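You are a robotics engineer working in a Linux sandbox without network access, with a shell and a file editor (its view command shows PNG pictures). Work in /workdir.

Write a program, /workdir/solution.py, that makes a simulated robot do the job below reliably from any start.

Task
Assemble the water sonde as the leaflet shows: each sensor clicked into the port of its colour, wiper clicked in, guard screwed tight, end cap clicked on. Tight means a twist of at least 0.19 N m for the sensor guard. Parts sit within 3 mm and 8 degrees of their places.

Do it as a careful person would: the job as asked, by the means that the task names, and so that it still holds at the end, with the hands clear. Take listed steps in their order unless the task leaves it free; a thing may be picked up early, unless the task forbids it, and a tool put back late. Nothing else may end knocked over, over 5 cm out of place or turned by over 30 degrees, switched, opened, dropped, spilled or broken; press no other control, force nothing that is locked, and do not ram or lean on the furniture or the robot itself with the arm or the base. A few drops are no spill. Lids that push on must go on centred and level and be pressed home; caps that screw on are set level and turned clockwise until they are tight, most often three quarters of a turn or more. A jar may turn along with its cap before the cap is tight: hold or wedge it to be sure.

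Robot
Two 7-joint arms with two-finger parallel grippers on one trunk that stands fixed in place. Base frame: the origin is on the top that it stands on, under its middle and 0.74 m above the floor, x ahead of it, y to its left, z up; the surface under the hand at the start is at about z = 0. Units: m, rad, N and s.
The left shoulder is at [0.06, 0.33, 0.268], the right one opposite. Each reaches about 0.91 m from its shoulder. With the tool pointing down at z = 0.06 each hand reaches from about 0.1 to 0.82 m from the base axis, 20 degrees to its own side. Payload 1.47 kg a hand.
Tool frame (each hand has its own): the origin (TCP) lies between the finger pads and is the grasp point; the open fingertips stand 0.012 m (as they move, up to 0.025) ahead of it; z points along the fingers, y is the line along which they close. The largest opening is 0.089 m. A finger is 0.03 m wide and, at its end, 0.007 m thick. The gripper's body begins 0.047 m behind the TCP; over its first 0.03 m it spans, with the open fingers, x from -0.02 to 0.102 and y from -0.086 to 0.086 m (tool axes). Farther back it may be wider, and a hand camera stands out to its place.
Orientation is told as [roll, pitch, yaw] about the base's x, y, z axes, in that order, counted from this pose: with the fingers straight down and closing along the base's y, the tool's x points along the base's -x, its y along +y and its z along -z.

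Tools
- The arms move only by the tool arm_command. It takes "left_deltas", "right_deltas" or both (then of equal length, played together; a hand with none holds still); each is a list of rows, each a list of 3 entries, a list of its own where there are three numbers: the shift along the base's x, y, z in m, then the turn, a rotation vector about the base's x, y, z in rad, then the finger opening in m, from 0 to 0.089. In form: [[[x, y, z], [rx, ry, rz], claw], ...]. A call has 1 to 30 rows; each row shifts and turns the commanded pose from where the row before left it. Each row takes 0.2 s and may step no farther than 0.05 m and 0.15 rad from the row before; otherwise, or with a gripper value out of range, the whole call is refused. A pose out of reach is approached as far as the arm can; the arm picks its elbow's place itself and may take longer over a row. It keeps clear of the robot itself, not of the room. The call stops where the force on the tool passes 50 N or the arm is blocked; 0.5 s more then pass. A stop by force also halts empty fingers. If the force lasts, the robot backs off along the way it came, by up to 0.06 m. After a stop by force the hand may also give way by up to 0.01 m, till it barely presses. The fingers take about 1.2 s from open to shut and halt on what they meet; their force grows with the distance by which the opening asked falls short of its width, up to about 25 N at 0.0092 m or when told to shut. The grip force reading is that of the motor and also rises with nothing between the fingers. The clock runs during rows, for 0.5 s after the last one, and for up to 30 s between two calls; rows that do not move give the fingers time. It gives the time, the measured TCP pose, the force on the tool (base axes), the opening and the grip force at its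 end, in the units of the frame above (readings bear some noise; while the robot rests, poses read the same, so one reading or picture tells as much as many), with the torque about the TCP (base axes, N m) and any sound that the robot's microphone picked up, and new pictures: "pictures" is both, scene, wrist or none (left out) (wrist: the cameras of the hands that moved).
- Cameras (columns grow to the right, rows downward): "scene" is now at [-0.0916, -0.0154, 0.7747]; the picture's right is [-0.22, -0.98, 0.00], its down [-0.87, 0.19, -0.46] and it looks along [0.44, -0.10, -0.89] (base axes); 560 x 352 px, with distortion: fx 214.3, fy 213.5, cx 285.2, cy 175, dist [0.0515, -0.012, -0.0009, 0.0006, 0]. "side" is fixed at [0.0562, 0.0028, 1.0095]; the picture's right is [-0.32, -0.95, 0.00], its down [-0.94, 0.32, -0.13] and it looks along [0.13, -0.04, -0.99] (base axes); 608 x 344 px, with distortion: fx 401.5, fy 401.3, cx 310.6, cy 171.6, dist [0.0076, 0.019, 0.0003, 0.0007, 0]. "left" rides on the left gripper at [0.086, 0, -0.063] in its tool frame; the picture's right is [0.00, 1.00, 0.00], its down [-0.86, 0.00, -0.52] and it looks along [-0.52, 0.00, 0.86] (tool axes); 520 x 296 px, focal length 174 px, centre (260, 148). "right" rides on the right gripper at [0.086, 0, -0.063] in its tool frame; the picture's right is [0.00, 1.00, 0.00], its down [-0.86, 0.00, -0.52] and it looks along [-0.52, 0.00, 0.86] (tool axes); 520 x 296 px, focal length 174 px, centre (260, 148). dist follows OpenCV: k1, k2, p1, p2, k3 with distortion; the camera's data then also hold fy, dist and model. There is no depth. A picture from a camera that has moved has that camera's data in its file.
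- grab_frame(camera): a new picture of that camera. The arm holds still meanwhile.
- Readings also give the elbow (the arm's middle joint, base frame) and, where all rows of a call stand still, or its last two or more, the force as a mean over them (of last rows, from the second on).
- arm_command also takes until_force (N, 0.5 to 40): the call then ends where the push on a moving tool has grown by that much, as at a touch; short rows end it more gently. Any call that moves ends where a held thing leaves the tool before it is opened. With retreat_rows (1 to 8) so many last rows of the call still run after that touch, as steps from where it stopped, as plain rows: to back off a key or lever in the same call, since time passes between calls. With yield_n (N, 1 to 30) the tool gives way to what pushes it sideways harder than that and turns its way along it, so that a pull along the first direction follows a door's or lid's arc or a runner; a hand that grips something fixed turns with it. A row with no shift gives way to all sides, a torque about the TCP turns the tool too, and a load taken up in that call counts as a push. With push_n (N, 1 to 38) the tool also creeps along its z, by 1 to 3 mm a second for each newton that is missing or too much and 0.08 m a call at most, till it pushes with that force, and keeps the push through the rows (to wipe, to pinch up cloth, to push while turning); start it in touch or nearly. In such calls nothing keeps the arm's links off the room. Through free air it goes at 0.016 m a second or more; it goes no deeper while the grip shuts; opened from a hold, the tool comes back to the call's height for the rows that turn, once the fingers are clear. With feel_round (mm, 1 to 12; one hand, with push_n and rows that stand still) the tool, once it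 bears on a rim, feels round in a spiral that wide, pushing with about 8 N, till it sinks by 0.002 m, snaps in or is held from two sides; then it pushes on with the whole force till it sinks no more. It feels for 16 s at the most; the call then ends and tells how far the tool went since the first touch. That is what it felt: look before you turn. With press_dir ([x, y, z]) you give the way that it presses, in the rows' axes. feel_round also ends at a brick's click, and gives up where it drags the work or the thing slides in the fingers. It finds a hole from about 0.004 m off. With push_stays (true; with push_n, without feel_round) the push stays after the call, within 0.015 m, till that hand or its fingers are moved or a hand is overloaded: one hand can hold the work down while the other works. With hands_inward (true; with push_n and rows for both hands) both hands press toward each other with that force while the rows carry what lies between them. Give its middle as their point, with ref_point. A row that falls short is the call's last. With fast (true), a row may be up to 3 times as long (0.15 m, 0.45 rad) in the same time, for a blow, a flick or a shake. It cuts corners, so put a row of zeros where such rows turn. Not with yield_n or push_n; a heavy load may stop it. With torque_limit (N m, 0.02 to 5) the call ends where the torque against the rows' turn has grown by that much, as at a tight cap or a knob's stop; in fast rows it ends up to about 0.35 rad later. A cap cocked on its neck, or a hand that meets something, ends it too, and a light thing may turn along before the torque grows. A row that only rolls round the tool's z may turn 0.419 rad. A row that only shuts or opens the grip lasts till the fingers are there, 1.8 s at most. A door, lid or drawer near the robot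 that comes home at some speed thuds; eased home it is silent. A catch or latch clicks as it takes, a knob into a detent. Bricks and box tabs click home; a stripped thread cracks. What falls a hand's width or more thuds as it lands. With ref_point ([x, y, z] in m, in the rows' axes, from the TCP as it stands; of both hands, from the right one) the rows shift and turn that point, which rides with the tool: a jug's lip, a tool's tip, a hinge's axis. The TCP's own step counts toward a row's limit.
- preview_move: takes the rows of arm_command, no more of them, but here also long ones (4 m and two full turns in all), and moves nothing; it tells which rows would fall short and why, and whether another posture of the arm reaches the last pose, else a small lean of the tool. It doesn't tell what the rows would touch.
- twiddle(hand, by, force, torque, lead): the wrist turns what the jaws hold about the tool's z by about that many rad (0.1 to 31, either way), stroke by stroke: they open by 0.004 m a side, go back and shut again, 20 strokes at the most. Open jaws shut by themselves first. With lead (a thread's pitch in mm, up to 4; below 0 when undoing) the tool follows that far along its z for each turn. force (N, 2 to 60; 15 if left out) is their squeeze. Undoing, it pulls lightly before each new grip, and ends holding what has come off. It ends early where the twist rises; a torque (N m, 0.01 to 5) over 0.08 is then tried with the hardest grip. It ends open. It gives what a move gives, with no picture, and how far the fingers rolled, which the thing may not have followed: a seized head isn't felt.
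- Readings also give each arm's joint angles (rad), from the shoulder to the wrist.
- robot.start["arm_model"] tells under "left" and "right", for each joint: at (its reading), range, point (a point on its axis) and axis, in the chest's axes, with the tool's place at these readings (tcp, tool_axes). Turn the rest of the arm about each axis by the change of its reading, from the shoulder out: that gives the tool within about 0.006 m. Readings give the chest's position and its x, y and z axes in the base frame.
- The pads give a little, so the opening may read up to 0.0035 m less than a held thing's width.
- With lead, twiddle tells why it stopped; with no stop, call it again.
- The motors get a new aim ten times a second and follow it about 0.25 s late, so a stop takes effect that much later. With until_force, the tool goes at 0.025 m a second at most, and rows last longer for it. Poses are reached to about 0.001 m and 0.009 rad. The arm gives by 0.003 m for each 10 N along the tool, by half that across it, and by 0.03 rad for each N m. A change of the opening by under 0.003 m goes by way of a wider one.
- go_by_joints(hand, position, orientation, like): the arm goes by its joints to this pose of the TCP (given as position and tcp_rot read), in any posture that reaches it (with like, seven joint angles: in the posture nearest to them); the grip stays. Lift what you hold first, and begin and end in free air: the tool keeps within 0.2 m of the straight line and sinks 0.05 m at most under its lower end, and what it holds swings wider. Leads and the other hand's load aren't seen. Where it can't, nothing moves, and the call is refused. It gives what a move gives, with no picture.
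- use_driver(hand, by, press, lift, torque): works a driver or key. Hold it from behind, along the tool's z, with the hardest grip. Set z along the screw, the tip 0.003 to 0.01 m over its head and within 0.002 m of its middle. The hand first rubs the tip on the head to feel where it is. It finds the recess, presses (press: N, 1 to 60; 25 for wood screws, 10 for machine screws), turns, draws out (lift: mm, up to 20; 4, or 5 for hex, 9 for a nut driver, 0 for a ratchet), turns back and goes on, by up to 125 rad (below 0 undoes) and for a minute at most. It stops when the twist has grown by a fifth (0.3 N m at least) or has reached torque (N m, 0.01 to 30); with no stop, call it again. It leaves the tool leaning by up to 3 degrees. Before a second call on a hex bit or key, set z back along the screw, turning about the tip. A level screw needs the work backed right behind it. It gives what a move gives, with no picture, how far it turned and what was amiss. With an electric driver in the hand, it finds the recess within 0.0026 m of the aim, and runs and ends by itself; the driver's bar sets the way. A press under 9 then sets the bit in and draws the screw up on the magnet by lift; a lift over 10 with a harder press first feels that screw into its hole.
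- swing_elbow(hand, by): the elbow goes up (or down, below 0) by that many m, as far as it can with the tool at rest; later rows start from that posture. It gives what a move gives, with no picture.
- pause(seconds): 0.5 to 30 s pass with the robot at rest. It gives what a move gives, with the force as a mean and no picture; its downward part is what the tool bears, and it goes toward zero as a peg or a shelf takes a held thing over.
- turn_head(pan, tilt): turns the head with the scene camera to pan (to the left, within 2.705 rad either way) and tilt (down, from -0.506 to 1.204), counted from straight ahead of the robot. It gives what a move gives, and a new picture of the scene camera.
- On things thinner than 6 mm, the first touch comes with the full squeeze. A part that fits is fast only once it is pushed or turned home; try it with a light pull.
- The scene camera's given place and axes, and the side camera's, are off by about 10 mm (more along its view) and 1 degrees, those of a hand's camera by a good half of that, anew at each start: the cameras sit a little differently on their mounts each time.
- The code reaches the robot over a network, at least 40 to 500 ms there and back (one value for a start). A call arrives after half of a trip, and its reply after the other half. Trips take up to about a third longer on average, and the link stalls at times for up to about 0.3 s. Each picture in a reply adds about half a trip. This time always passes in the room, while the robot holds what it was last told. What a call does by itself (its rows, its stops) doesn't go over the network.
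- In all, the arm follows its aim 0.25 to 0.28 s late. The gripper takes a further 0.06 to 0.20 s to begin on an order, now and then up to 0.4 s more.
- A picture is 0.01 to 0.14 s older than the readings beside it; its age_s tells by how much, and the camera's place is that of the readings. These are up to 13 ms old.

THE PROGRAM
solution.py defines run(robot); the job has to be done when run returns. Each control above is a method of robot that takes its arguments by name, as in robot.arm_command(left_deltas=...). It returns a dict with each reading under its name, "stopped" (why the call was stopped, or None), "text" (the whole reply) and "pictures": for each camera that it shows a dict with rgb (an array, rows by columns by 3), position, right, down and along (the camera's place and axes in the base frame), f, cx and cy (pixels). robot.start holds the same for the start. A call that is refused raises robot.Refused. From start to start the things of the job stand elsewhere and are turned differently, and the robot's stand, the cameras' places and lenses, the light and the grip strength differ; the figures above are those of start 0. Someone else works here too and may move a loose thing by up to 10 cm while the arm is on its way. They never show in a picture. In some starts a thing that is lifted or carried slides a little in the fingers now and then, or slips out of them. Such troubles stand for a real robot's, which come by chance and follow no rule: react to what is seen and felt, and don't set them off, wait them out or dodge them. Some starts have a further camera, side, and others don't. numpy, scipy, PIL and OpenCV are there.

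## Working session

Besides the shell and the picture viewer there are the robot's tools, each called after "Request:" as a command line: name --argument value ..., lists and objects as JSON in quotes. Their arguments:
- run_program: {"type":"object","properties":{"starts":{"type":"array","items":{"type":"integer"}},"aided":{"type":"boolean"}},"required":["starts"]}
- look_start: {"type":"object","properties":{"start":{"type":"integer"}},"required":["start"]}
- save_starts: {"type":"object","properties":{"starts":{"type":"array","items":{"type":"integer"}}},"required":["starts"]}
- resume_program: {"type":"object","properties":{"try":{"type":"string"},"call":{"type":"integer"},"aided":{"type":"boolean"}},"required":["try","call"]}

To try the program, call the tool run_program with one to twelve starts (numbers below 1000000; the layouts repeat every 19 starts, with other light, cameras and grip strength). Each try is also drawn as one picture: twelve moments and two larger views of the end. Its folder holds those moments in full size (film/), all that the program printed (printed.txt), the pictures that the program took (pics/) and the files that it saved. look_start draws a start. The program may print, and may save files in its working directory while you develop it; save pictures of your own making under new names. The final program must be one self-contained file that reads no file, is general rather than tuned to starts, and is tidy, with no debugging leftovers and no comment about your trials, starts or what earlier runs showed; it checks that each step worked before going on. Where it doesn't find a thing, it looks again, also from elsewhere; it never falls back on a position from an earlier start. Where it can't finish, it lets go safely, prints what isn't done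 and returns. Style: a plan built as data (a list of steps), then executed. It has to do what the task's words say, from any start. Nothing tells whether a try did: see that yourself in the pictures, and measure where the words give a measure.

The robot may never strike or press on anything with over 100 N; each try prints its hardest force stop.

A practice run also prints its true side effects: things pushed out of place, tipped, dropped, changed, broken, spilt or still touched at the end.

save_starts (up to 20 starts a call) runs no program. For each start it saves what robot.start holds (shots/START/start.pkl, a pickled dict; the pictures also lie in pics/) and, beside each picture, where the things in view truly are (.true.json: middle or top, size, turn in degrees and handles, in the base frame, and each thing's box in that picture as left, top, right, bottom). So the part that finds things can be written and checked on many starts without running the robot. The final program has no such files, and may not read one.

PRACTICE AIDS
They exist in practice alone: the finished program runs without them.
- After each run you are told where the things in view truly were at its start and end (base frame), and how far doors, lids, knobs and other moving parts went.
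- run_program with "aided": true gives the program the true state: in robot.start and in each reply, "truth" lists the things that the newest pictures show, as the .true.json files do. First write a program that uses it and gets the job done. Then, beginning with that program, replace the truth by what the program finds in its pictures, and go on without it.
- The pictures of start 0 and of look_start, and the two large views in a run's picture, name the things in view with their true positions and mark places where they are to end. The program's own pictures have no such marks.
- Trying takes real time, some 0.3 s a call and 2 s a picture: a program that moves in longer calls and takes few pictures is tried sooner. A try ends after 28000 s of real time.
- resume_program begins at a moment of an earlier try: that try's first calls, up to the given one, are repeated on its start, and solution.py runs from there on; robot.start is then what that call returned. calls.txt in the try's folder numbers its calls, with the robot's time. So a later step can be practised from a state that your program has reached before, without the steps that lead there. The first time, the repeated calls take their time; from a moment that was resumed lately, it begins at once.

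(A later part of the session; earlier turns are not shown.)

```bash
cd /workdir && cat src/c_vision.py src/d_hand.py
```

```text
# ---------------------------------------------------------------------------- seeing

class Picture:
    """A hand camera's picture.  Its pose follows that hand's calibration."""

    def __init__(self, data, hand, grippers):
        axes = np.column_stack([data["right"], data["down"], data["along"]])
        self.stated = Pose(data["position"], turn(rotvec_of(axes)))
        self.hand = hand
        self.grippers = grippers  # pose and opening of each
        self.focus = data["f"]
        self.centre = np.array([data["cx"], data["cy"]]) - 0.5
        rgb = data["rgb"].astype(np.float32) + 6
        self.rgb = rgb / np.median((rgb / rgb.mean(2, keepdims=True))[::4, ::4], (0, 1))
        red, green, blue = cv2.split(self.rgb)
        self.tint = red - (green + blue) / 2 + 0.866j * (green - blue)
        self.brightness = (self.rgb.max(2) + self.rgb.mean(2)) / 2
        self.maps = {}

    @property
    def pose(self):
        return self.stated.shifted(self.hand.bias) @ self.hand.camera_error

    def project(self, points):
        local = self.pose.to_local(points)
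        return self.centre + self.focus * local[..., :2] / np.maximum(local[..., 2:], 1e-3)

    def open_view(self):
        """1 for the pixels that no gripper hides, else 0."""
        mask = np.pad(np.ones_like(self.brightness[3:-3, 3:-3]), 3)
        for tool, opening in self.grippers:
            for box in gripper_boxes(opening):
                corners = tool.to_world(list(itertools.product(*box)))
                if self.pose.to_local(corners)[:, 2].min() > 0.01:
                    hull = cv2.convexHull(self.project(corners).round().astype(np.int32))
                    cv2.fillConvexPoly(mask, hull, 0)
        return cv2.erode(mask, np.ones((5, 5)))

    def strength(self, colour):
        """An image that rises in step with the amount of this colour."""
        if colour not in self.maps:
            if colour in HUES:
                amount = (self.tint * np.exp(-1j * math.radians(HUES[colour]))).real
            else:
                amount = self.brightness if colour == "pale" else -self.brightness
            self.maps[colour] = amount.astype(np.float32)
        return self.maps[colour]

    def evidence(self, colour):
        """How surely each pixel has this colour, from 0 to 1."""
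        if colour == "black":
            shade = np.log(cv2.GaussianBlur(self.brightness, (0, 0), 0.8))
            surroundings = cv2.morphologyEx(shade, cv2.MORPH_CLOSE, np.ones((61, 61)))
            grey = np.clip(2 - 7 * abs(self.tint) / (self.brightness + 12), 0, 1)
            return np.clip((surroundings - shade - 0.05) / 0.35, 0, 1) * grey
        tint = self.tint * np.exp(-1j * math.radians(HUES[colour])) / (self.rgb.max(2) + 12)
        stray = np.maximum(abs(tint.imag) - 0.03, 0)
        return np.clip((tint.real - 3.5 * stray) / 0.4, 0, 1).astype(np.float32)


def sample(image, pixels):
    pixels = np.clip(pixels, -9, 9999).astype(np.float32)
    values = cv2.remap(image, pixels[..., 0], pixels[..., 1], cv2.INTER_LINEAR)
    return values.reshape(pixels.shape[:-1] + image.shape[2:])


def level_grid(centre, reach, step):
    xs, ys = (np.arange(-round(r / step), round(r / step) + 1) * step
              for r in np.broadcast_to(reach, 2))
    return centre + xs[:, None, None] * X + ys[None, :, None] * Y


def band(inner, outer, reach, step):
    radius = norm(level_grid(ZERO, reach, step), axis=-1)
    return np.clip(np.minimum(radius - inner, outer - radius) / step + 0.5, 0, 1)


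def contrast_map(image, inside, around):
    """At each place, the image's mean under one mask less its mean under the other."""
    return cv2.filter2D(image, -1, inside / inside.sum() - around / around.sum())


def peak(values):
    return np.unravel_index(values.argmax(), values.shape)


def see_ports(picture, near, reach):
    """Where the four coloured rings appear on the level plane through near, or None."""
    def ring_map(colour, grid, step):
        ring = band(*PORT_RING, 0.011, step)
        top_view = sample(picture.evidence(colour), picture.project(grid))
        return contrast_map(top_view, ring, band(-1, 0.0105, 0.011, step) - ring)

    coarse = level_grid(near, reach, 0.001)
    maps = {colour: ring_map(colour, coarse, 0.001) for colour in SENSOR_LENGTHS}
    circle = np.uint8(band(PORT_CIRCLE - 0.002, PORT_CIRCLE + 0.002, 0.02, 0.001) > 0.5)
    weakest = ndimage.gaussian_filter(np.min([cv2.dilate(m, circle) for m in maps.values()], 0), 1)
    if weakest.max() < 0.04:
        return None
    on_circle = abs(norm(coarse - coarse[peak(weakest)], axis=-1) - PORT_CIRCLE) < 0.005
    rings = []
    for colour, response in maps.items():
        fine = level_grid(coarse[peak(response * on_circle)], 0.0125, 0.0001)
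        rings.append(fine[peak(ring_map(colour, fine, 0.0001))])
    return np.array(rings)


def calibrate(hand, sightings):
    """Sets the hand's camera error from pairs of a picture and the rings seen in it.

    Returns the places of the ports and the typical miss in pixels.
    """
    seen = [(picture, picture.project(rings)) for picture, rings in sightings]

    def ports(values):
        return np.column_stack([values[6:14].reshape(4, 2), np.full(4, values[14])])

    def misses(values):
        hand.camera_error = Pose(values[:3], turn(values[3:6]))
        return np.concatenate([(p.project(ports(values)) - pixels).ravel() for p, pixels in seen])

    def weighed(values):
        return np.r_[misses(values) / 0.3, values[:3] / 0.01, values[3:6] / 0.02]

    guess = np.median([rings for _, rings in sightings], 0)
    best = least_squares(weighed, np.r_[np.zeros(6), guess[:, :2].ravel(), guess[0, 2]],
                         loss="soft_l1", x_scale=0.001).x
    return ports(best), np.percentile(abs(misses(best)), 75)


@dataclass
class Edges:
    """Points of a part's outline in one picture, and the borders found near them."""

    picture: Picture
    points: np.ndarray
    across: np.ndarray  # unit normals in the picture
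    offsets: np.ndarray  # pixels along these to the border
    weights: np.ndarray  # how clear the border is, from 0 to 1


def find_edges(picture, solid, screens, reach):
    """Looks for the solid's outline within reach of where it should be; screens may hide it."""
    eye = picture.pose.p
    points, normals, colours = solid.outline(eye)
    if not len(points):
        return None
    distances = norm(points - eye, axis=1)
    seen = sample(picture.open_view, picture.project(points)) > 0.5
    for screen in screens:
        seen &= screen.first_hit(eye, points)[1] > distances - 0.001
    if not seen.any():
        return None
    points, normals, colours = points[seen], normals[seen], colours[seen]
    pixels = picture.project(points)
    across = unit(picture.project(points + 1e-4 * normals) - pixels)

    reach = max(2.0, reach * picture.focus / distances.mean())
    step = reach / 24
    half = max(3, round(0.75 / step))
    steps = np.arange(-24 - half, 25 + half) * step
    lines = pixels[:, None] + steps[:, None] * across[:, None]

    def fall(image, lines):
        profile = sample(image, lines)
        return profile[:, :-2 * half] - profile[:, 2 * half:]

    slope = norm(fall(picture.rgb, lines), axis=2) / math.sqrt(3)
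    for colour in set(colours):
        rows = colours == colour
        slope[rows] *= np.maximum(fall(picture.strength(colour), lines[rows]), 0)
    slope = ndimage.gaussian_filter1d(np.sqrt(slope), half / 2, axis=1)
    slope *= slope >= ndimage.maximum_filter1d(slope, 5, axis=1)
    slope *= sample(picture.open_view, lines[:, half:-half]) > 0.5
    slope[:, [0, -1]] = 0
    steps = steps[half:-half]
    best = (slope * np.exp(-(steps / reach) ** 2)).argmax(1)
    contrast = slope[np.arange(len(best)), best]
    return Edges(picture, points, across, steps[best], np.clip((contrast - 2) / 8, 0, 1))


def part_edges(part, pose, pictures, screens, reach):
    solids = part.solids(pose)
    found = [find_edges(picture, solid, screens + [s for s in solids if s is not solid], reach)
             for picture in pictures for solid in solids]
    found = [edges for edges in found if edges]
    return found if sum(len(edges.points) for edges in found) >= 20 else []


def support(part, pose, pictures, screens):
    """The share of the part's outline at this pose that the pictures bear out."""
    found = part_edges(part, pose, pictures, screens, 0)
    return np.concatenate([e.weights * np.exp(-e.offsets ** 2) for e in found] or [[0]]).mean()


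def fit(part, pose, pictures, screens, slides=np.eye(3), turns=np.eye(3), leeway=0.01):
    """Moves the part, along and about the given axes, till its outline matches the pictures.

    Returns the pose and the share of the outline that the pictures bear out.
    """
    lever = 0.04
    total = np.zeros(len(slides) + len(turns))
    widest = min(leeway * 1.5, 0.004 + 0.35 * part.radius)
    for reach in widest * np.array([1, 0.7, 0.5, 0.3, 0.15, 0, 0]):
        found = part_edges(part, pose, pictures, screens, reach)
        if not found:
            return pose, 0.0
        centre, slopes, scales = part.middle(pose), [], []
        for e in found:
            motions = [*slides, *(np.cross(axis, e.points - centre) / lever for axis in turns)]
            flows = [e.picture.project(e.points + 1e-4 * m) - e.picture.project(e.points)
                     for m in motions]
            slopes.append((np.array(flows) * e.across).sum(2).T / 1e-4)
            scales.append(reach * e.picture.focus / norm(e.points - e.picture.pose.p, axis=1))
        slopes, scales = np.vstack(slopes), np.maximum(np.concatenate(scales), 2.0)
        misses = offsets = np.concatenate([e.offsets for e in found])
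        weights = np.concatenate([e.weights for e in found])
        for strictness in (1, 2, 4, 4):
            weighed = slopes.T * weights / (1 + (misses * strictness / scales) ** 2) ** 2
            move = np.linalg.solve(weighed @ slopes + np.eye(len(total)) / leeway ** 2,
                                   weighed @ offsets - total / leeway ** 2)
            misses = offsets - slopes @ move
        total += move
        pose = pose.turned(move[len(slides):] @ turns / lever, centre)
        pose = pose.shifted(move[:len(slides)] @ slides)
    return pose, np.mean(weights * np.exp(-misses ** 2))


def resting_poses(part):
    """The ways in which the part may stand or lie, with its middle over the origin."""
    yield Pose(BOARD_HEIGHT * Z)
    if part.length > 2 * part.radius:
        for axis in heading(round_the_clock(36)[:18]):
            yield Pose((BOARD_HEIGHT / 2 + part.radius) * Z - part.length / 2 * axis, swing(Z, axis))


def likely_poses(part, pictures, near, reach, count):
    """Rough poses at which the pictures show the part's colour in about its shape."""
    step = 0.002
    grid = level_grid(near * (X + Y), reach, step)
    evidence = [p.evidence(part.colour) * p.open_view for p in pictures]

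    @functools.cache
    def top_view(height):
        pixels = [p.project(grid + height * Z) for p in pictures]
        votes = sum(sample(image, at) for image, at in zip(evidence, pixels))
        return votes / (0.3 + sum(sample(p.open_view, at) for p, at in zip(pictures, pixels)))

    standing, lying = [], []
    patch = level_grid(ZERO, part.length / 2 + part.radius + 0.01, step)
    for pose in resting_poses(part):
        along = np.linspace(part.painted[0].low, part.painted[-1].high, 7)[1::2, None] * Z
        maps = []
        for height in set(pose.to_world(along)[:, 2].round(3)):
            outside = Solid(pose, part.painted).distance(patch.reshape(-1, 3) + height * Z)
            outside = outside.reshape(patch.shape[:2])
            maps.append(contrast_map(top_view(height), outside < 0, abs(outside - 0.008) < 0.005))
        score = np.mean(maps, 0)
        tops = (score >= ndimage.maximum_filter(score, 15)) & (score > 0.1)
        (standing if pose.axis[2] > 0.5 else lying).extend(
            (value, pose.shifted(place)) for value, place in zip(score[tops], grid[tops]))
    for poses in (standing, lying):
        kept = []
        for _, pose in sorted(poses, key=lambda entry: -entry[0]):
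            if len(kept) < count and all(norm(part.middle(pose) - other) > 0.02 for other in kept):
                kept.append(part.middle(pose))
                yield pose


def topness(part, pose, pictures):
    """How much the end of a sensor or the guard that this pose calls its top looks like it.

    A sensor has a black cap there, and the guard a knurl.
    """
    marks = []
    for picture in pictures:
        eye = pose.to_local(picture.pose.p)
        spokes = heading(math.atan2(eye[1], eye[0]) + np.linspace(-0.8, 0.8, 120))
        knurled = part.colour == "copper"
        depths = np.linspace(0.008, 0.022, 15) if knurled else np.linspace(0.002, 0.005, 4)
        pixels = picture.project(
            pose.to_world(spokes * part.radius + (part.length - depths)[:, None, None] * Z))
        shade = np.log(sample(picture.brightness, pixels) + 1).mean(0)
        ripple = ndimage.gaussian_filter1d(shade, 1.5) - ndimage.gaussian_filter1d(shade, 4)
        hidden = sample(picture.open_view, pixels).min() < 0.5
        marks.append(np.nan if hidden else np.log(np.median(abs(ripple)) + 0.002) if knurled
                     else -shade.mean())
    return np.array(marks)


def match(part, rough, pictures, screens):
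    """Fits the part from a rough pose that may be the wrong way round; returns pose and support."""
    def upended(pose):
        return pose @ Pose((part.painted[0].low + part.painted[-1].high) * Z, turn(math.pi * X))

    if part.arm:
        bare = replace(part, arm=None)
        starts = [rough] if rough.axis[2] > 0.5 else [rough, upended(rough)]
        shafts = [fit(bare, start, pictures, screens)[0] for start in starts]
        turned = [shaft @ Pose(ZERO, turn(spin * Z))
                  for shaft in shafts for spin in round_the_clock(24)]
        return fit(part, max(turned, key=lambda pose: support(part, pose, pictures, screens)),
                   pictures, screens, leeway=0.002)
    pose, share = fit(part, rough, pictures, screens)
    if part.colour in HUES and abs(pose.axis[2]) < 0.7:
        if np.nansum(topness(part, upended(pose), pictures) - topness(part, pose, pictures)) > 0:
            return fit(part, upended(pose), pictures, screens)
    return pose, share


# ---------------------------------------------------------------------------- moving

CREEP = 0.002  # per row; the arm is at its most exact in such short steps
TOUCH = 4.0


class Hitch(Exception):
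    """A step did not go as meant; it may be tried again."""


class Hand:
    """One arm with its gripper and camera."""

    def __init__(self, robot, side):
        self.robot, self.side = robot, side
        self.chain = Chain(robot.start, side)
        self.reply = robot.start
        self.bias = ZERO  # added to its readings, so that both hands agree on places
        self.camera_error = Pose()
        self.aim = self.pose  # the commanded pose, from which rows are counted
        self.claw = WIDE_OPEN
        self.load = None  # the part in its fingers
        self.hold = None  # that part's pose in the tool frame
        self.outward = Y * np.sign(self.chain.shoulder[1])
        self.home = Pose(0.36 * X + 0.45 * self.outward + 0.30 * Z, pointing_down(math.pi))

    def reading(self, name):
        return np.array(self.reply[f"{self.side}_{name}"])

    @property
    def pose(self):
        axes = Rotation.from_euler("xyz", self.reading("tcp_rot")).as_matrix() @ FINGERS_DOWN
        return Pose(self.reading("position") + self.bias, axes)

    @property
    def load_pose(self):
        return self.pose @ self.hold

    @property
    def clicked(self):
        return any(word in str(self.reply.get("heard")) for word in ("snap", "click"))

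    def grips(self, part):
        return abs(self.reading("opening") - part.width) < 0.004

    def underside(self, pose):
        """Height of the lowest point of the gripper and its load at this pose."""
        solids = self.load.solids(pose @ self.hold) if self.load else []
        points = [pose.to_world(gripper_points(self.claw))] + [solid.rims() for solid in solids]
        return np.vstack(points)[:, 2].min()

    def facing(self, place):
        """The yaw at which the wrist is untwisted over this place."""
        back = self.chain.shoulder - place
        return math.atan2(back[1], back[0])

    def rows(self, poses, stride):
        """Rows that lead from the commanded pose through these poses, each with its end pose."""
        rows, last = [], self.aim
        for pose in poses:
            distance, angle = last.gap(pose)
            count = max(1, math.ceil(distance / stride - 0.01), math.ceil(angle / 0.14))
            shift, spin = (pose.p - last.p) / count, rotvec_of(pose.R @ last.R.T) / count
            rows += [([shift.tolist(), spin.tolist(), self.claw], last.toward(pose, k / count))
                     for k in range(1, count + 1)]
            last = pose
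        return rows

    def play(self, poses, stride=0.04, **options):
        """Moves through the poses.  Returns whether a touch or a torque ended the move early."""
        rows = self.rows(poses + poses[-1:], stride)
        for first in range(0, len(rows), 30):
            deltas, ends = zip(*rows[first:first + 30])
            self.reply = self.robot.arm_command(**{f"{self.side}_deltas": list(deltas)}, **options)
            stop = self.reply["stopped"] or ""
            short = any("out of reach" in key for key in self.reply)
            if "row's line" in stop:
                line = [a.toward(b, share) for a, b in zip((self.aim, *ends), ends)
                        for share in np.linspace(0, 1, 60)]
                self.aim = line[norm([pose.p for pose in line] - self.pose.p, axis=1).argmin()]
            else:
                self.aim = self.pose if stop or short else ends[-1]
            if self.load and ("left the tool" in stop or not self.grips(self.load)):
                raise Hitch(f"the {self.load.name} slipped out of the fingers")
            if short or (stop and "asked" not in stop):
                raise Hitch(f"the {self.side} hand fell short: {stop or 'out of reach'}")
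            if stop:
                return True
        return False

    def set_claw(self, opening):
        self.claw = opening
        self.play([self.aim])

    def lower_to(self, pose):
        """Comes down gently on a pose, less the offset that the readings show on the way.

        Returns whether it got there without touching anything.
        """
        offset = ZERO
        for height, stride, share in ((0.022, 0.005, 0), (0.010, CREEP, 1), (0.006, CREEP, 1 / 2),
                                      (0.003, CREEP, 1 / 3), (0.0, CREEP, 0)):
            if self.play([pose.shifted(height * Z - offset)], stride, until_force=TOUCH):
                return False
            offset = offset + share * (self.pose.p - self.aim.p - offset)
        return True

    def rise(self, height):
        self.play([self.aim.shifted(height * Z)], 2 * CREEP)

    def grasp(self, part):
        """Shuts the fingers on the part, which they bring midway between them."""
        hold = self.pose.inverse() @ part.pose
        self.set_claw(0.0)
        if not self.grips(part):
            self.set_claw(part.wide)
            raise Hitch(f"the fingers did not get hold of the {part.name}")
        pinch = hold.to_world((part.length - part.bite / 2) * Z)
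        square = swing(hold.axis, unit(hold.axis * (X + Z)))
        self.load, self.hold = part, hold.turned(rotvec_of(square), pinch).shifted(-pinch * Y)

    def lined_up(self, goal):
        """The tool pose nearest to the present one that has the load at the goal."""
        now = self.aim @ self.hold
        if not (self.load.arm and goal is self.load.seat):
            goal = Pose(goal.p, swing(now.axis, goal.axis) @ now.R)
        return goal @ self.hold.inverse()

    def withdraw(self, part, height):
        """Lets go of the part and lifts the fingers off it."""
        self.set_claw(part.loose)
        self.rise(max(part.bite + 0.012, height - self.underside(self.aim)))
        self.claw = WIDE_OPEN

    def twist(self):
        """The torque on the tool about the vertical, as a mean of several readings."""
        torques = []
        for _ in range(3):
            self.reply = self.robot.pause(seconds=0.5)
            torques.append(self.reading("moment")[2])
        return np.mean(torques)

    def add_bias(self, shift):
        self.bias, self.aim = self.bias + shift, self.aim.shifted(shift)

    def go_by_joints(self, pose):
        """Goes to a pose in free air and there takes the posture with the elbow up."""
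        self.reply = self.robot.go_by_joints(
            hand=self.side, position=(pose.p - self.bias).tolist(),
            orientation=Rotation.from_matrix(pose.R @ FINGERS_DOWN).as_euler("xyz").tolist(),
            like=self.chain.solve(pose).tolist())
        self.aim = self.pose if self.reply["stopped"] else pose
```

```bash
cd /workdir && cat src/e_bench.py
```

```text
# ---------------------------------------------------------------------------- planning

HEADROOM = 0.145  # higher than any loose part stands
LINK_RADIUS = 0.055


def cheapest_first(options):
    """Those pairs of a cost and a choice whose cost is finite, in its order."""
    return sorted((option for option in options if option[0] < math.inf), key=lambda o: o[0])


class Bench:
    """What is known to be on the table, and the hand poses that keep clear of it."""

    def __init__(self, hands):
        self.hands = hands
        self.parts = make_parts()
        self.face = None  # pose of the face with the ports
        self.fixtures = [Solid(Pose(), [Drum(0.0, 0.16, 0.105), Drum(0.16, 0.85, 0.08)])]
        self.fixtures += [Solid(Pose(hand.chain.shoulder * (X + Y)), [Drum(0.0, 0.32, 0.066)])
                          for hand in hands]

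    def place_sonde(self, ports):
        """Sets every part's seat.  As in the leaflet, the wiper points between green and blue."""
        centre, port = ports.mean(0), dict(zip(SENSOR_LENGTHS, ports))
        between = port["green"] + port["blue"] - 2 * centre
        self.face = Pose(centre, turn(math.atan2(between[1], between[0]) * Z))
        self.fixtures.append(Solid(self.face, BODY))
        guard_top = centre + (GUARD_LENGTH - THREAD_START - THREAD_TURNS * THREAD_PITCH) * Z
        for part in self.parts.values():
            mouth = guard_top if part.name == "end cap" else port.get(part.colour, centre)
            part.seat = Pose(mouth - part.plunge * Z, self.face.R)

    def other(self, hand):
        return next(h for h in self.hands if h is not hand)

    def nearest_first(self, place):
        return sorted(self.hands, key=lambda hand: norm(place - hand.chain.shoulder))

    def solids(self, but=None):
        known = [part for part in self.parts.values() if part.pose and part is not but]
        return self.fixtures + [solid for part in known for solid in part.solids(part.pose)]

    def ceiling(self):
        """A height at which the way is free all over the table."""
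        tops = [part.seat.p[2] + part.length for part in self.parts.values() if part.seated]
        return max([HEADROOM] + [top + 0.014 for top in tops])

    def aloft(self, hand, pose):
        return pose.shifted(max(0.0, self.ceiling() - hand.underside(pose)) * Z)

    def way(self, hand, goal):
        """Poses that lead up, over everything as the joints find it easiest, and down to the goal."""
        start, end = self.aloft(hand, hand.aim), self.aloft(hand, goal)
        first, last = hand.chain.solve(start), hand.chain.solve(end)
        over = []
        if first is not None and last is not None:
            count = math.ceil(abs(last - first).max() / 0.12)
            for share in np.arange(1, count) / count:
                pose = hand.chain.forward(first + share * (last - first))[0]
                pose.p[2] = start.toward(end, share).p[2]
                over.append(self.aloft(hand, pose))
        return [start, *over, end, goal]

    def room(self, points, but=None):
        """The least distance from the points to any known thing or the bounds of the work space.

        Those bounds leave out the leaflet, which leans back from behind the board.
        """
        ahead, aside, _ = (points - self.face.p).T
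        leaflet = np.maximum(0.58 * points[:, 2] - 0.81 * (ahead - 0.22), abs(aside) - 0.24)
        bounds = min(leaflet.min(), 0.42 - ahead.max(), 0.68 - abs(aside).max())
        return min(bounds, *(solid.distance(points).min() for solid in self.solids(but)))

    def strain(self, hand, pose):
        """How awkward the pose is for the arm; infinite if out of reach or without room for it."""
        joints = hand.chain.solve(pose) if pose.p @ hand.outward > -0.19 else None
        if joints is None or joints[5] < 0.3:
            return math.inf
        links = hand.chain.links(joints)
        if min(self.room(links), links[:, 2].min() - BOARD_HEIGHT) < LINK_RADIUS + 0.01:
            return math.inf
        return 0.3 * joints[6] ** 2 + 0.3 * joints[4] ** 2 + 6 * norm(pose.p - hand.chain.shoulder)

    def apart(self, hand, pose):
        """The air between this hand at the pose and the other one as it stands."""
        def balls(arm, tool, joints):
            gripper, links = tool.to_world(gripper_points(arm.claw)[::3]), arm.chain.links(joints)
            return np.vstack([gripper, links]), np.r_[0 * gripper[:, 0], 0 * links[:, 0] + LINK_RADIUS]

        other = self.other(hand)
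        if (joints := hand.chain.solve(pose)) is None:
            return 0.0
        mine, my_radii = balls(hand, pose, joints)
        theirs, their_radii = balls(other, other.pose, other.reading("joint angles"))
        return (cdist(mine, theirs) - my_radii[:, None] - their_radii).min()

    def viewpoint(self, hand, place, twist, at, leans=(0.0, -0.3, -0.5, 0.3), roll=0.0):
        """A free pose over the loose parts from which the place lies about at `at` from the tool."""
        for extra, lean in itertools.product((0.0, 0.03, 0.06, 0.1), leans):
            axes = pointing_down(hand.facing(place) + twist, lean, roll)
            pose = Pose(place - axes @ at, axes)
            pose = pose.shifted((max(0.0, HEADROOM - hand.underside(pose)) + extra) * Z)
            if (self.room(pose.to_world(gripper_points(WIDE_OPEN))) > 0.015
                    and self.strain(hand, pose) + self.strain(hand, self.aloft(hand, pose)) < math.inf):
                return pose
        return None

    def lookout(self, watcher, place):
        """A pose from which to see what the other hand holds at this place, from its side."""
        closing_line = self.other(watcher).pose.R[:, 1]
        options = []
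        for distance, twist in itertools.product((0.15, 0.19, 0.24), np.linspace(-2.6, 2.6, 19)):
            yaw = watcher.facing(place) + twist
            axes = pointing_down(yaw, -0.35)
            pose = self.aloft(watcher, Pose(place + distance * axes @ unit(LENS), axes))
            cost = self.strain(watcher, pose) + 20 * distance - 5 * abs(heading(yaw) @ closing_line)
            options.append((cost, pose))
        return next((pose for _, pose in cheapest_first(options)
                     if all(self.apart(watcher, p) > 0.05 for p in self.way(watcher, pose)[::-1])), None)

    def grips(self, part, lean, by_middle):
        """Tool poses all round the part's top or middle, leant by so much from its axis."""
        pose, shut = part.pose, gripper_points(part.width)
        standing = pose.axis[2] > 0.7
        past = min(0.015, 0.75 * part.width / 2)
        pivot = part.middle(pose) if by_middle else pose.to_world((part.length - part.bite + past) * Z)
        if standing:
            frame = pose.R if part.arm else swing(Z, pose.axis) @ self.face.R
            up, level = pose.axis, pivot @ pose.axis - past
        else:
            across = unit(np.cross(Z, pose.axis))
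            frame = np.column_stack([np.cross(across, pose.axis), across, pose.axis])
            up, level = Z, pivot[2] - part.width / 2 + 0.0015
        for spin in round_the_clock(24 if standing and not part.arm else 2):
            axes = frame @ pointing_down(spin, lean)
            tool = Pose(pivot + (past - fingertip(part.width)) * axes[:, 2], axes)
            yield tool.shifted(max(0.0, level - (tool.to_world(shut) @ up).min()) * up)

    def cost(self, hand, part, tool, opening, needed):
        """How hard it is to bring the gripper down to this pose and open it so far."""
        points = tool.to_world(np.vstack([gripper_points(part.width), gripper_points(opening)]))
        room = self.room(points, but=part)
        if room < needed or points[:, 2].min() < 0 or tool.axis[2] > 0.3:
            return math.inf
        over = tool.shifted(max(0.0, self.ceiling() + part.length - tool.p[2]) * Z)
        cramped = math.exp(-room / 0.003) + 0.3 * math.exp(-room / 0.012)
        return self.strain(hand, tool) + self.strain(hand, over) + 8 * cramped

    def placing(self, hand, part, hold, goal):
        """The best tool pose that has the held part at the goal, and its cost."""
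        spins = [0.0] if part.arm and goal is part.seat else round_the_clock(24)
        back = hold.inverse()
        straight = 0.0 if part.arm else math.atan2(back.R[1, 1], back.R[0, 1])
        tools = [goal @ Pose(ZERO, turn((spin - straight) * Z)) @ back for spin in spins]
        costs = [self.cost(hand, part, tool, part.loose, 0.0005) for tool in tools]
        return tools[np.argmin(costs)], min(costs)

    def transfer(self, part, goal):
        """The hand and the grip with which the part can be brought to the goal, or None."""
        if part.pose.axis[2] > 0.7:
            leans = (0.0, 0.2, 0.4, 0.6)
        else:
            leans = (0.8, 1.0, 1.2) if goal.axis[2] > 0.7 else (1.57, 1.85, 1.3, 2.1, 1.05)
        for size, hand in itertools.product(leans, self.nearest_first(part.pose.p)):
            options = []
            for lean in {size, -size}:
                grips = [(self.cost(hand, part, grip, part.wide, 0.002), grip)
                         for grip in self.grips(part, lean, by_middle=goal.axis[2] < 0.7)]
                for cost, grip in cheapest_first(grips)[:2 if part.arm else 1]:
                    cost += self.placing(hand, part, grip.inverse() @ part.pose, goal)[1]
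                    options.append((cost, grip))
            for _, grip in cheapest_first(options):
                return hand, grip
        return None

    def rests(self, part):
        """Free places in easy reach at which the part can be set down, upright ones first."""
        spots = [self.face.p * (X + Y) + np.array([ahead, aside, BOARD_HEIGHT])
                 for ahead in (0.11, 0.02) for aside in (-0.17, -0.24, 0.17, 0.24)]
        spots = [spot for spot in spots if self.room(spot[None], but=part) > 0.07]
        spots.sort(key=lambda spot: norm(spot - part.pose.p))
        upright = [part.holder] if part.holder else [Pose(spot) for spot in spots]
        lying = [Pose(spot + part.radius * Z - part.length / 2 * axis, swing(Z, axis))
                 for spot in spots for axis in (X, -X)]
        return upright if part.pose.axis[2] > 0.7 else upright + lying
```

```bash
cd /workdir && cat src/f_job.py; cat dev/hook.py dev/exp3.py dev/build.sh
```

```text
# ---------------------------------------------------------------------------- the job

SURE = 0.5  # support from which a part counts as seen
TIGHT = 0.19  # N m
TIGHTENING = 0.30  # N m

# Places (ahead, outward) from which each hand looks over its half of the table.
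SURVEY = [(0.38, 0.18), (0.44, 0.42), (0.30, 0.50), (0.48, 0.16), (0.28, 0.17)]

# Twist, lean and roll of the tool, and where the ports are to lie from it.
CALIBRATION = [(0.0, 0.0, 0.0, (0.02, 0.0, 0.12)),
               (-1.6, 0.0, 0.0, (0.06, 0.0, 0.055)),
               (-0.8, 0.0, 0.35, (0.03, -0.05, 0.065)),
               (0.0, -0.45, 0.0, (0.075, 0.0, 0.07)),
               (0.0, 0.3, 0.0, (-0.02, 0.0, 0.06)),
               (0.8, 0.0, -0.35, (0.03, 0.05, 0.065)),
               (1.6, 0.0, 0.0, (0.06, 0.0, 0.055))]


class Job:
    """The steps of the assembly and the skills that they share."""

    def __init__(self, robot):
        self.robot = robot
        self.hands = [Hand(robot, "left"), Hand(robot, "right")]
        self.bench = Bench(self.hands)
        self.parts = self.bench.parts
        self.screwed = 0.0  # how far the guard has been turned on its thread

    # ------------------------------------------------------------ getting about

    def travel(self, hand, goal):
        hand.play(self.bench.way(hand, goal))

    def park(self, hand):
        if hand.aim.gap(hand.home)[0] > 0.01:
            self.travel(hand, hand.home)
        if hand.claw < WIDE_OPEN:
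            hand.set_claw(WIDE_OPEN)
        if abs(hand.reading("joint angles") - hand.chain.solve(hand.home)).max() > 0.3:
            hand.go_by_joints(hand.home)

    def call_on(self, hand):
        """Leaves the table to this hand."""
        self.park(self.bench.other(hand))

    # ------------------------------------------------------------ finding things

    def look(self, hand):
        data = self.robot.grab_frame(camera=hand.side)["pictures"][hand.side]
        return Picture(data, hand, [(h.pose, float(h.reading("opening"))) for h in self.hands])

    def surveys(self):
        """Pairs of pictures of the whole table, each pair from other places."""
        for hand in self.hands:
            self.park(hand)
        for ahead, outward in SURVEY:
            pictures = []
            for hand in self.hands:
                self.call_on(hand)
                self.travel(hand, Pose(ahead * X + outward * hand.outward + 0.30 * Z, hand.home.R))
                pictures.append(self.look(hand))
            yield pictures

    def look_round(self, place):
        """Close pictures of a place from three sides."""
        def viewpoints(hand):
            poses = [self.bench.viewpoint(hand, place, twist, (0.005, 0.0, 0.1))
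                     for twist in (-0.9, 0.0, 0.9)]
            return [pose for pose in poses if pose]

        hand, poses = max(((hand, viewpoints(hand)) for hand in self.bench.nearest_first(place)),
                          key=lambda option: len(option[1]))
        self.call_on(hand)
        pictures = []
        for pose in poses:
            self.travel(hand, pose)
            pictures.append(self.look(hand))
        return pictures

    def sightings(self, part, pictures, near, reach):
        """Poses at which the pictures may show the part, with their support, the best first."""
        others = self.bench.solids(but=part)
        roughs = list(likely_poses(part, pictures, near, reach, 4))
        found = [match(part, rough, pictures, others) for rough in roughs + [part.pose] if rough]
        found = [(pose, share) for pose, share in found
                 if self.bench.room(part.middle(pose)[None], but=part) > 0.003
                 and part.solids(pose)[0].rims()[:, 2].min() > -0.008]
        return sorted(found, key=lambda sighting: -sighting[1])

    def recognise(self, part, pictures, near, reach):
        """Notes where the part is if the pictures clearly show it; returns whether they do."""
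        found = self.sightings(part, pictures, near, reach)
        if found and found[0][1] > SURE:
            part.pose = found[0][0]
            return True
        return False

    def places_to_look(self, part):
        if part.pose:
            yield from [part.middle(part.pose)] * 2
        for pictures in self.surveys():
            for pose, share in self.sightings(part, pictures, *TABLE)[:2]:
                if share > 0.6 * SURE:
                    yield part.middle(pose)

    def find(self, part):
        """Measures the part's pose from close by."""
        for place in self.places_to_look(part):
            for _ in range(3):
                pictures = self.look_round(place)
                if len(pictures) < 2 or not self.recognise(part, pictures, place, 0.14):
                    break
                place, last = part.middle(part.pose), place
                if norm(place - last) < 0.03:
                    if angle_between(part.pose.axis, Z) < part.plumb:
                        part.pose = part.pose.turned(rotvec_of(swing(part.pose.axis, Z)), place)
                        part.pose = fit(part, part.pose, pictures, self.bench.solids(but=part),
                                        turns=Z[None], leeway=0.002)[0]
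                    return
        raise Hitch(f"the {part.name} is nowhere to be seen")

    def still_there(self, part, pictures):
        """Whether the pictures show the part where it is thought to be."""
        return fit(part, part.pose, pictures, self.bench.solids(but=part), leeway=0.001)[1] > 0.3

    def inspect(self, hand, trifle):
        """Checks with both cameras how the hand's load sits; a slide under a trifle is ignored."""
        part, watcher, tool = hand.load, self.bench.other(hand), hand.pose
        if watcher.aim.gap(watcher.home)[0] < 0.01:
            if post := self.bench.lookout(watcher, part.middle(hand.load_pose)):
                self.travel(watcher, post)
        pictures = [self.look(h) for h in self.hands]
        others = self.bench.solids(but=part)

        def fitted(start):
            return fit(part, start, pictures, others, slides=tool.R.T[[0, 2]],
                       turns=np.array([tool.R[:, 1], start.axis]), leeway=0.005)

        pose, share = fitted(hand.load_pose)
        if share < 1.3 * SURE:
            pads = tool.to_world((fingertip(part.width) - part.bite / 2) * Z)
            starts = [hand.load_pose.turned(tilt * tool.R[:, 1], pads).shifted(-drop * Z)
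                      for tilt in np.linspace(-1.0, 1.0, 21) for drop in (0.0, 0.008)]
            pose, share = max(map(fitted, starts), key=lambda found: found[1])
        if share > 0.8 * SURE:
            distance, angle = hand.load_pose.gap(pose)
            if max(distance, angle * 0.03) > trifle:
                hand.hold = tool.inverse() @ pose

    # ------------------------------------------------------------ handling things

    def pick(self, hand, part, grip):
        self.call_on(hand)
        hand.claw = part.wide
        self.travel(hand, self.bench.aloft(hand, grip.shifted(0.05 * Z)))
        guard = self.parts["guard"]
        pictures = [self.look(hand)]
        if not self.still_there(part, pictures):
            raise Hitch(f"the {part.name} is no longer where it was")
        if part is not guard and not guard.seated and not self.still_there(guard, pictures):
            self.recognise(guard, pictures, grip.p, 0.14)
            if self.bench.cost(hand, part, grip, part.wide, 0.0) == math.inf:
                raise Hitch("the guard is now in the way")
        if not hand.lower_to(grip) and hand.pose.p[2] > grip.p[2] + 0.004:
            raise Hitch(f"the fingers met something on their way down to the {part.name}")
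        if not self.still_there(part, [self.look(hand)]):
            raise Hitch(f"the {part.name} is not between the fingers")
        hand.grasp(part)
        hand.rise(0.016)

    def let_go(self, hand):
        part = hand.load
        part.pose, hand.load = hand.load_pose, None
        hand.withdraw(part, self.bench.ceiling())

    def put(self, hand, goal, plunge, push):
        """Looks how the load sits, lowers it on the goal and presses; returns how high it stays."""
        part = hand.load
        tool = hand.lined_up(goal)
        if hand.lower_to(tool.shifted((plunge + 0.003) * Z)):
            hand.play([hand.aim.shifted(-(plunge + 0.016) * Z)], CREEP, until_force=push)
        return hand.load_pose.p[2] - goal.p[2]

    def carry(self, hand, goal):
        tool, cost = self.bench.placing(hand, hand.load, hand.hold, goal)
        if cost == math.inf:
            raise Hitch(f"the {hand.load.name} sits too badly in the fingers")
        self.travel(hand, self.bench.aloft(hand, tool))

    def set_down(self, hand, rest):
        """Puts the load aside, so that it can be gripped anew."""
        part = hand.load
        for _ in range(3):
            self.carry(hand, rest)
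            self.inspect(hand, 0.001)
            self.call_on(hand)
            if self.put(hand, rest, STUB, 5) < 0.006:
                return self.let_go(hand)
        raise Hitch(f"the {part.name} could not be set down")

    def fetch(self, part):
        """Takes the part in a grip with which it can be put in its place; returns the hand."""
        for _ in range(3):
            self.find(part)
            goals = [part.seat] if part.pose.axis[2] > 0.7 else []
            for goal in goals + self.bench.rests(part):
                if choice := self.bench.transfer(part, goal):
                    break
            else:
                raise Hitch(f"the {part.name} lies where no hand can grip it")
            hand, grip = choice
            self.pick(hand, part, grip)
            if goal is part.seat:
                return hand
            self.set_down(hand, goal)
        raise Hitch(f"the {part.name} could not be stood upright")

    def recover(self):
        """Gets both hands empty and out of the way after a hitch."""
        for hand in self.hands:
            if hand.load and not hand.grips(hand.load):
                hand.load.pose, hand.load = Pose(hand.load_pose.p * (X + Y)), None
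        for hand in sorted(self.hands, key=lambda h: (h.load is not None, -abs(h.pose.p[1]))):
            if part := hand.load:
                rests = [rest for rest in self.bench.rests(part)
                         if self.bench.placing(hand, part, hand.hold, rest)[1] < math.inf]
                self.set_down(hand, rests[0])
            self.park(hand)

    # ------------------------------------------------------------ the steps

    def unfold(self):
        for hand in sorted(self.hands, key=lambda h: -h.pose.p @ h.outward):
            hand.go_by_joints(hand.home)
        if any(hand.pose.gap(hand.home)[0] > 0.02 for hand in self.hands):
            raise Hitch("the arms did not reach their starting posture")

    def measure_ports(self, hand, near):
        """Calibrates the hand's camera on the ports; returns their places, or None."""
        self.call_on(hand)
        sightings = []
        for twist, lean, roll, at in CALIBRATION:
            if pose := self.bench.viewpoint(hand, near, twist, at, [lean], roll):
                self.travel(hand, pose)
                picture = self.look(hand)
                if (rings := see_ports(picture, near, 0.055)) is not None:
                    sightings.append((picture, rings))
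        if len(sightings) < 5:
            return None
        ports, miss = calibrate(hand, sightings)
        return ports if miss < 1.0 else None

    def find_sonde(self):
        """Finds the ports, calibrates both cameras on them, and so learns each part's place."""
        left, right = self.hands
        for picture in itertools.chain.from_iterable(self.surveys()):
            rings = see_ports(picture, 0.28 * X + FACE_HEIGHT * Z, (0.17, 0.35))
            if rings is None:
                continue
            self.bench.face = Pose(rings.mean(0))
            if (ports := self.measure_ports(left, rings.mean(0))) is None:
                continue
            if (again := self.measure_ports(right, ports.mean(0))) is not None:
                right.add_bias((ports - again).mean(0))
                return self.bench.place_sonde(ports)
        raise Hitch("the sonde's ports are nowhere to be seen")

    def take_stock(self):
        """Finds all the loose parts, so that the hands can keep clear of them."""
        racked = [part for part in self.parts.values() if part.plunge == STUB]
        coloured = [part for part in self.parts.values() if part.colour in HUES]
        for pictures in self.surveys():
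            for part in coloured + [self.parts["end cap"]]:
                if not part.pose:
                    self.recognise(part, pictures, *TABLE)
            if all(part.pose for part in coloured):
                break
        else:
            raise Hitch("not all parts are to be seen")
        rack = np.mean([part.middle(part.pose) for part in racked if part.pose], 0)
        pictures = self.look_round(rack)
        for part in racked:
            if not self.recognise(part, pictures, rack, 0.14):
                self.find(part)
            part.holder = Pose(part.pose.p, swing(part.pose.axis, Z) @ part.pose.R)
        self.bench.fixtures += [Solid(part.holder, RACK) for part in racked]

    def install(self, name):
        """Puts a part in its place: the guard on the start of its thread, the others till they click."""
        part = self.parts[name]
        hand = self.fetch(part)
        for trifle in (0.0015, 0.0, 0.0, 0.0):
            self.carry(hand, part.seat)
            self.inspect(hand, trifle)
            height = self.put(hand, part.seat, part.plunge, part.push)
            if hand.clicked if name != "guard" else height < 0.003:
                part.seated = True
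                self.let_go(hand)
                return
        raise Hitch(f"the {name} does not go in")

    def screw_guard(self):
        guard, face = self.parts["guard"], self.bench.face
        hand = min(self.hands, key=lambda h: abs(norm(face.p - h.chain.shoulder) - 0.46))
        self.call_on(hand)
        for _ in range(10):
            top = guard.seat.p + (GUARD_LENGTH - self.screwed / (2 * math.pi) * THREAD_PITCH) * Z
            grip = Pose(top - (guard.bite - fingertip(guard.width) - 0.003) * Z,
                        pointing_down(hand.facing(top) + 1.3))
            hand.claw = guard.wide
            self.travel(hand, self.bench.aloft(hand, grip))
            if not hand.lower_to(grip):
                raise Hitch("the fingers met something on their way down to the guard")
            hand.set_claw(0.0)
            if not hand.grips(guard):
                raise Hitch("the guard is not between the fingers")
            before = hand.pose
            rest = hand.twist()
            tight = hand.play([hand.aim.turned(-2.6 * Z, hand.aim.p)], push_n=4, torque_limit=0.15)
            torque = 0
            if tight:
                for _ in range(15):
                    torque = hand.twist() - rest
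                    if torque > TIGHTENING:
                        break
                    hand.play([hand.aim.turned(-0.06 * Z, hand.aim.p)])
            self.screwed += before.gap(hand.pose)[1]
            hand.withdraw(guard, self.bench.ceiling())
            if torque > (TIGHT + TIGHTENING) / 2:
                return
        raise Hitch("the guard does not get tight")

    def clear_away(self):
        for hand in self.hands:
            self.park(hand)


TABLE = (0.3 * X, (0.28, 0.75))


@dataclass(frozen=True)
class Step:
    words: str
    action: callable
    arguments: tuple = ()


PLAN = [
    Step("bring the arms into their working posture", Job.unfold),
    Step("find the sonde's ports", Job.find_sonde),
    Step("find the loose parts", Job.take_stock),
    *(Step(f"click the {colour} sensor into the {colour} port", Job.install, (f"{colour} sensor",))
      for colour in SENSOR_LENGTHS),
    Step("click the wiper in", Job.install, ("wiper",)),
    Step("set the guard on its thread", Job.install, ("guard",)),
    Step("screw the guard tight", Job.screw_guard),
    Step("click the end cap on", Job.install, ("end cap",)),
    Step("take the hands away", Job.clear_away),
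]


def run(robot):
    job = Job(robot)
    for number, step in enumerate(PLAN):
        for _ in range(4):
            try:
                step.action(job, *step.arguments)
                break
            except (Hitch, robot.Refused) as hitch:
                print(f"While trying to {step.words}: {hitch}.")
                job.recover()
        else:
            print("Not done: " + "; ".join(step.words for step in PLAN[number:]) + ".")
            return
    print("The sonde is assembled.")


# ======== development hook ========
import pickle as _pk, time as _time, traceback as _tb
np.set_printoptions(precision=1, suppress=True, linewidth=200)
_N={'green sensor':'salinity sensor','red sensor':'acidity sensor','yellow sensor':'turbidity sensor','blue sensor':'oxygen sensor','wiper':'wiper','guard':'sensor guard','end cap':'end cap'}
_T={}; _S={'t':0,'n':0,'pics':[],'events':[],'job':None}
_LOG=open('dev.log','w')
def _log(*a): print('%6.1f c%d p%d'%(_S['t'],_S['n'],len(_S['pics'])),*a,file=_LOG,flush=True)
class _Spy:
    def __init__(s,r): s.r=r; s.start=r.start; s.Refused=r.Refused; _T.update({t['name']:t for t in r.start.get('truth',[])})
    def __getattr__(s,k):
        def f(**kw):
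            if k=='arm_command' and _S.get('peek'): kw=dict(kw,pictures='wrist')
            rep=getattr(s.r,k)(**kw); _S['n']+=1; _S['t']=rep.get('t',_S['t'])
            _T.update({t['name']:t for t in rep.get('truth',[]) or []})
            if rep.get('heard'): _log('   heard',rep['heard'])
            if rep.get('stopped') and 'asked' not in rep['stopped']: _log('   STOP',rep['stopped'])
            for kk in rep:
                if 'out of reach' in kk: _log('   ',kk[:6],rep[kk])
            for side in('left','right'):
                if side+'_force' in rep and norm(rep[side+'_force'])>14: _log('   FORCE',side,rep[side+'_force'])
                if side+'_elbow' in rep and norm(np.array(rep[side+'_elbow'][:2])-[-0.06,0])<0.22: _log('   ELBOW',side,rep[side+'_elbow'])
            return rep
        return f
def _err(part,pose):
    t=_T.get(_N[part.name]); m=part.middle(pose)+(0.0075*pose.R[:,0] if part.arm else 0)
    s='at %s tilt %.1f'%((m*1e3).round(),math.degrees(angle_between(pose.axis,Z)))
    if part.arm: s+=' yaw %.0f'%math.degrees(math.atan2(pose.R[1,0],pose.R[0,0]))
    return s+(' | err %s T%s Y%s'%((m-t['centre'])*1e3,t['tilt'],t['yaw']) if t else '')
def _event(kind,part,pose,n): _S['events'].append((kind,part.name,pose.p,pose.R,len(_S['pics'])-n,len(_S['pics']),{q.name:(q.pose.p,q.pose.R) for q in _S['job'].parts.values() if q.pose}))
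def _wrap(cls,name,after,before=None):
    old=getattr(cls,name)
    def new(self,*a,**k):
        b=before(self,*a) if before else None
        r=old(self,*a,**k); after(self,r,b,*a); return r
    setattr(cls,name,new)
_init=Picture.__init__
def _pinit(self,data,hand,grippers):
    _init(self,data,hand,grippers); _S['pics'].append((dict(data),hand.side,[(g.p,g.R,o) for g,o in grippers],dict(_T)))
Picture.__init__=_pinit
_fit=fit
def fit(*a,**k):
    r=_fit(*a,**k); _S.setdefault('fits',[]).append(r); return r
def _clear(*a): _S['fits']=[]
_wrap(Job,'sightings',lambda s,r,b,part,pics,*a:(_log('  see',part.name,' '.join('%.2f'%q for p,q in r[:3]),_err(part,r[0][0]) if r else ''),r and _event('see',part,r[0][0],len(pics))))
_wrap(Job,'find',lambda s,r,b,part:_log('  found',part.name,_err(part,part.pose)))
_wrap(Job,'still_there',lambda s,r,b,part,pics:(_log('  there',part.name,'%.2f'%_S['fits'][-1][1]),_event('there',part,part.pose,len(pics))))
def _insp(s,r,b,hand,*a):
    p,q=max(_S['fits'],key=lambda f:f[1])
    _log('  inspect n%d q%.2f foot moved'%(len(_S['fits']),q),(p.p-b.p)@hand.pose.R*1e3,'rot',rotvec_of(p.R@b.R.T)@hand.pose.R*57.3,'TAKEN' if hand.load_pose.gap(b)[0]>1e-6 else '',_err(hand.load,p)); _event('inspect',hand.load,p,2)
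_wrap(Job,'inspect',_insp,lambda s,hand,*a:(_clear(),hand.load_pose)[1])
_wrap(Job,'put',lambda s,r,b,hand,goal,*a:_log('  put left %.1f mm, off'%(r*1e3),(hand.load_pose.p-goal.p)[:2]*1e3,'F',hand.reading('force'),_err(hand.load,hand.load_pose)))
_wrap(Hand,'grasp',lambda s,r,b,part:_log('  grasp',s.side,'rot',s.reading('tcp_rot')*57.3,'q',s.reading('joint angles'),'open',s.reading('opening'),'foot',s.hold.p*1e3,_err(part,s.load_pose)))
_cal=calibrate
def calibrate(hand,sg):
    r=_cal(hand,sg); _log('  cal',hand.side,len(sg),r[0].mean(0)*1e3,'miss %.2f'%r[1],hand.camera_error.p*1e3); return r
_hinit=Hitch.__init__
def _h(self,*a): _hinit(self,*a); _log('HITCH',*a)
Hitch.__init__=_h
def _stepper(st):
    def f(job,*a): _S['job']=job; _log(st.words); return getattr(job,st.action.__name__)(*a)
    return replace(st,action=f)
PLAN=[_stepper(st) for st in PLAN]
_run=run
def run(robot):
    try: _run(_Spy(robot))
    except Exception as e: _log(_tb.format_exc()); print("CRASH",repr(e))
    finally:
        j=_S['job']; _log('END')
        _pk.dump((_S['pics'],_S['events'],{h.side:(h.bias,h.camera_error.p,h.camera_error.R) for h in j.hands},j.bench.face and (j.bench.face.p,j.bench.face.R)),open('dev.pkl','wb'))


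def _install(self, name):
    part = self.parts[name]
    hand = self.fetch(part)
    for trifle in (0.006,0.004,0.002):
        self.carry(hand, part.seat)
        self.inspect(hand, trifle)
        height = self.put(hand, part.seat, part.plunge, part.push)
        if not hand.clicked and height>0.003:
            hand.reply=r=self.robot.arm_command(**{hand.side+'_deltas':[[[0,0,0],[0,0,0],0.0]]*3},push_n=part.push,feel_round=4,press_dir=[0,0,-1])
            _log('  FEEL',(hand.load_pose.p-part.seat.p)*1e3)
            hand.aim=hand.pose; height=hand.load_pose.p[2]-part.seat.p[2]
        if hand.clicked if name != "guard" else height < 0.003:
            part.seated = True
            self.let_go(hand)
            self.look(hand); self.look(self.bench.other(hand)); _event('after',part,part.seat,2); _log('  after',_err(part,part.seat))
            return
    raise Hitch(f"the {name} does not go in")
Job.install=_install
#!/bin/sh
cd /workdir; cat src/*.py "$@" > solution.py; python -m py_compile solution.py; wc -l solution.py
```

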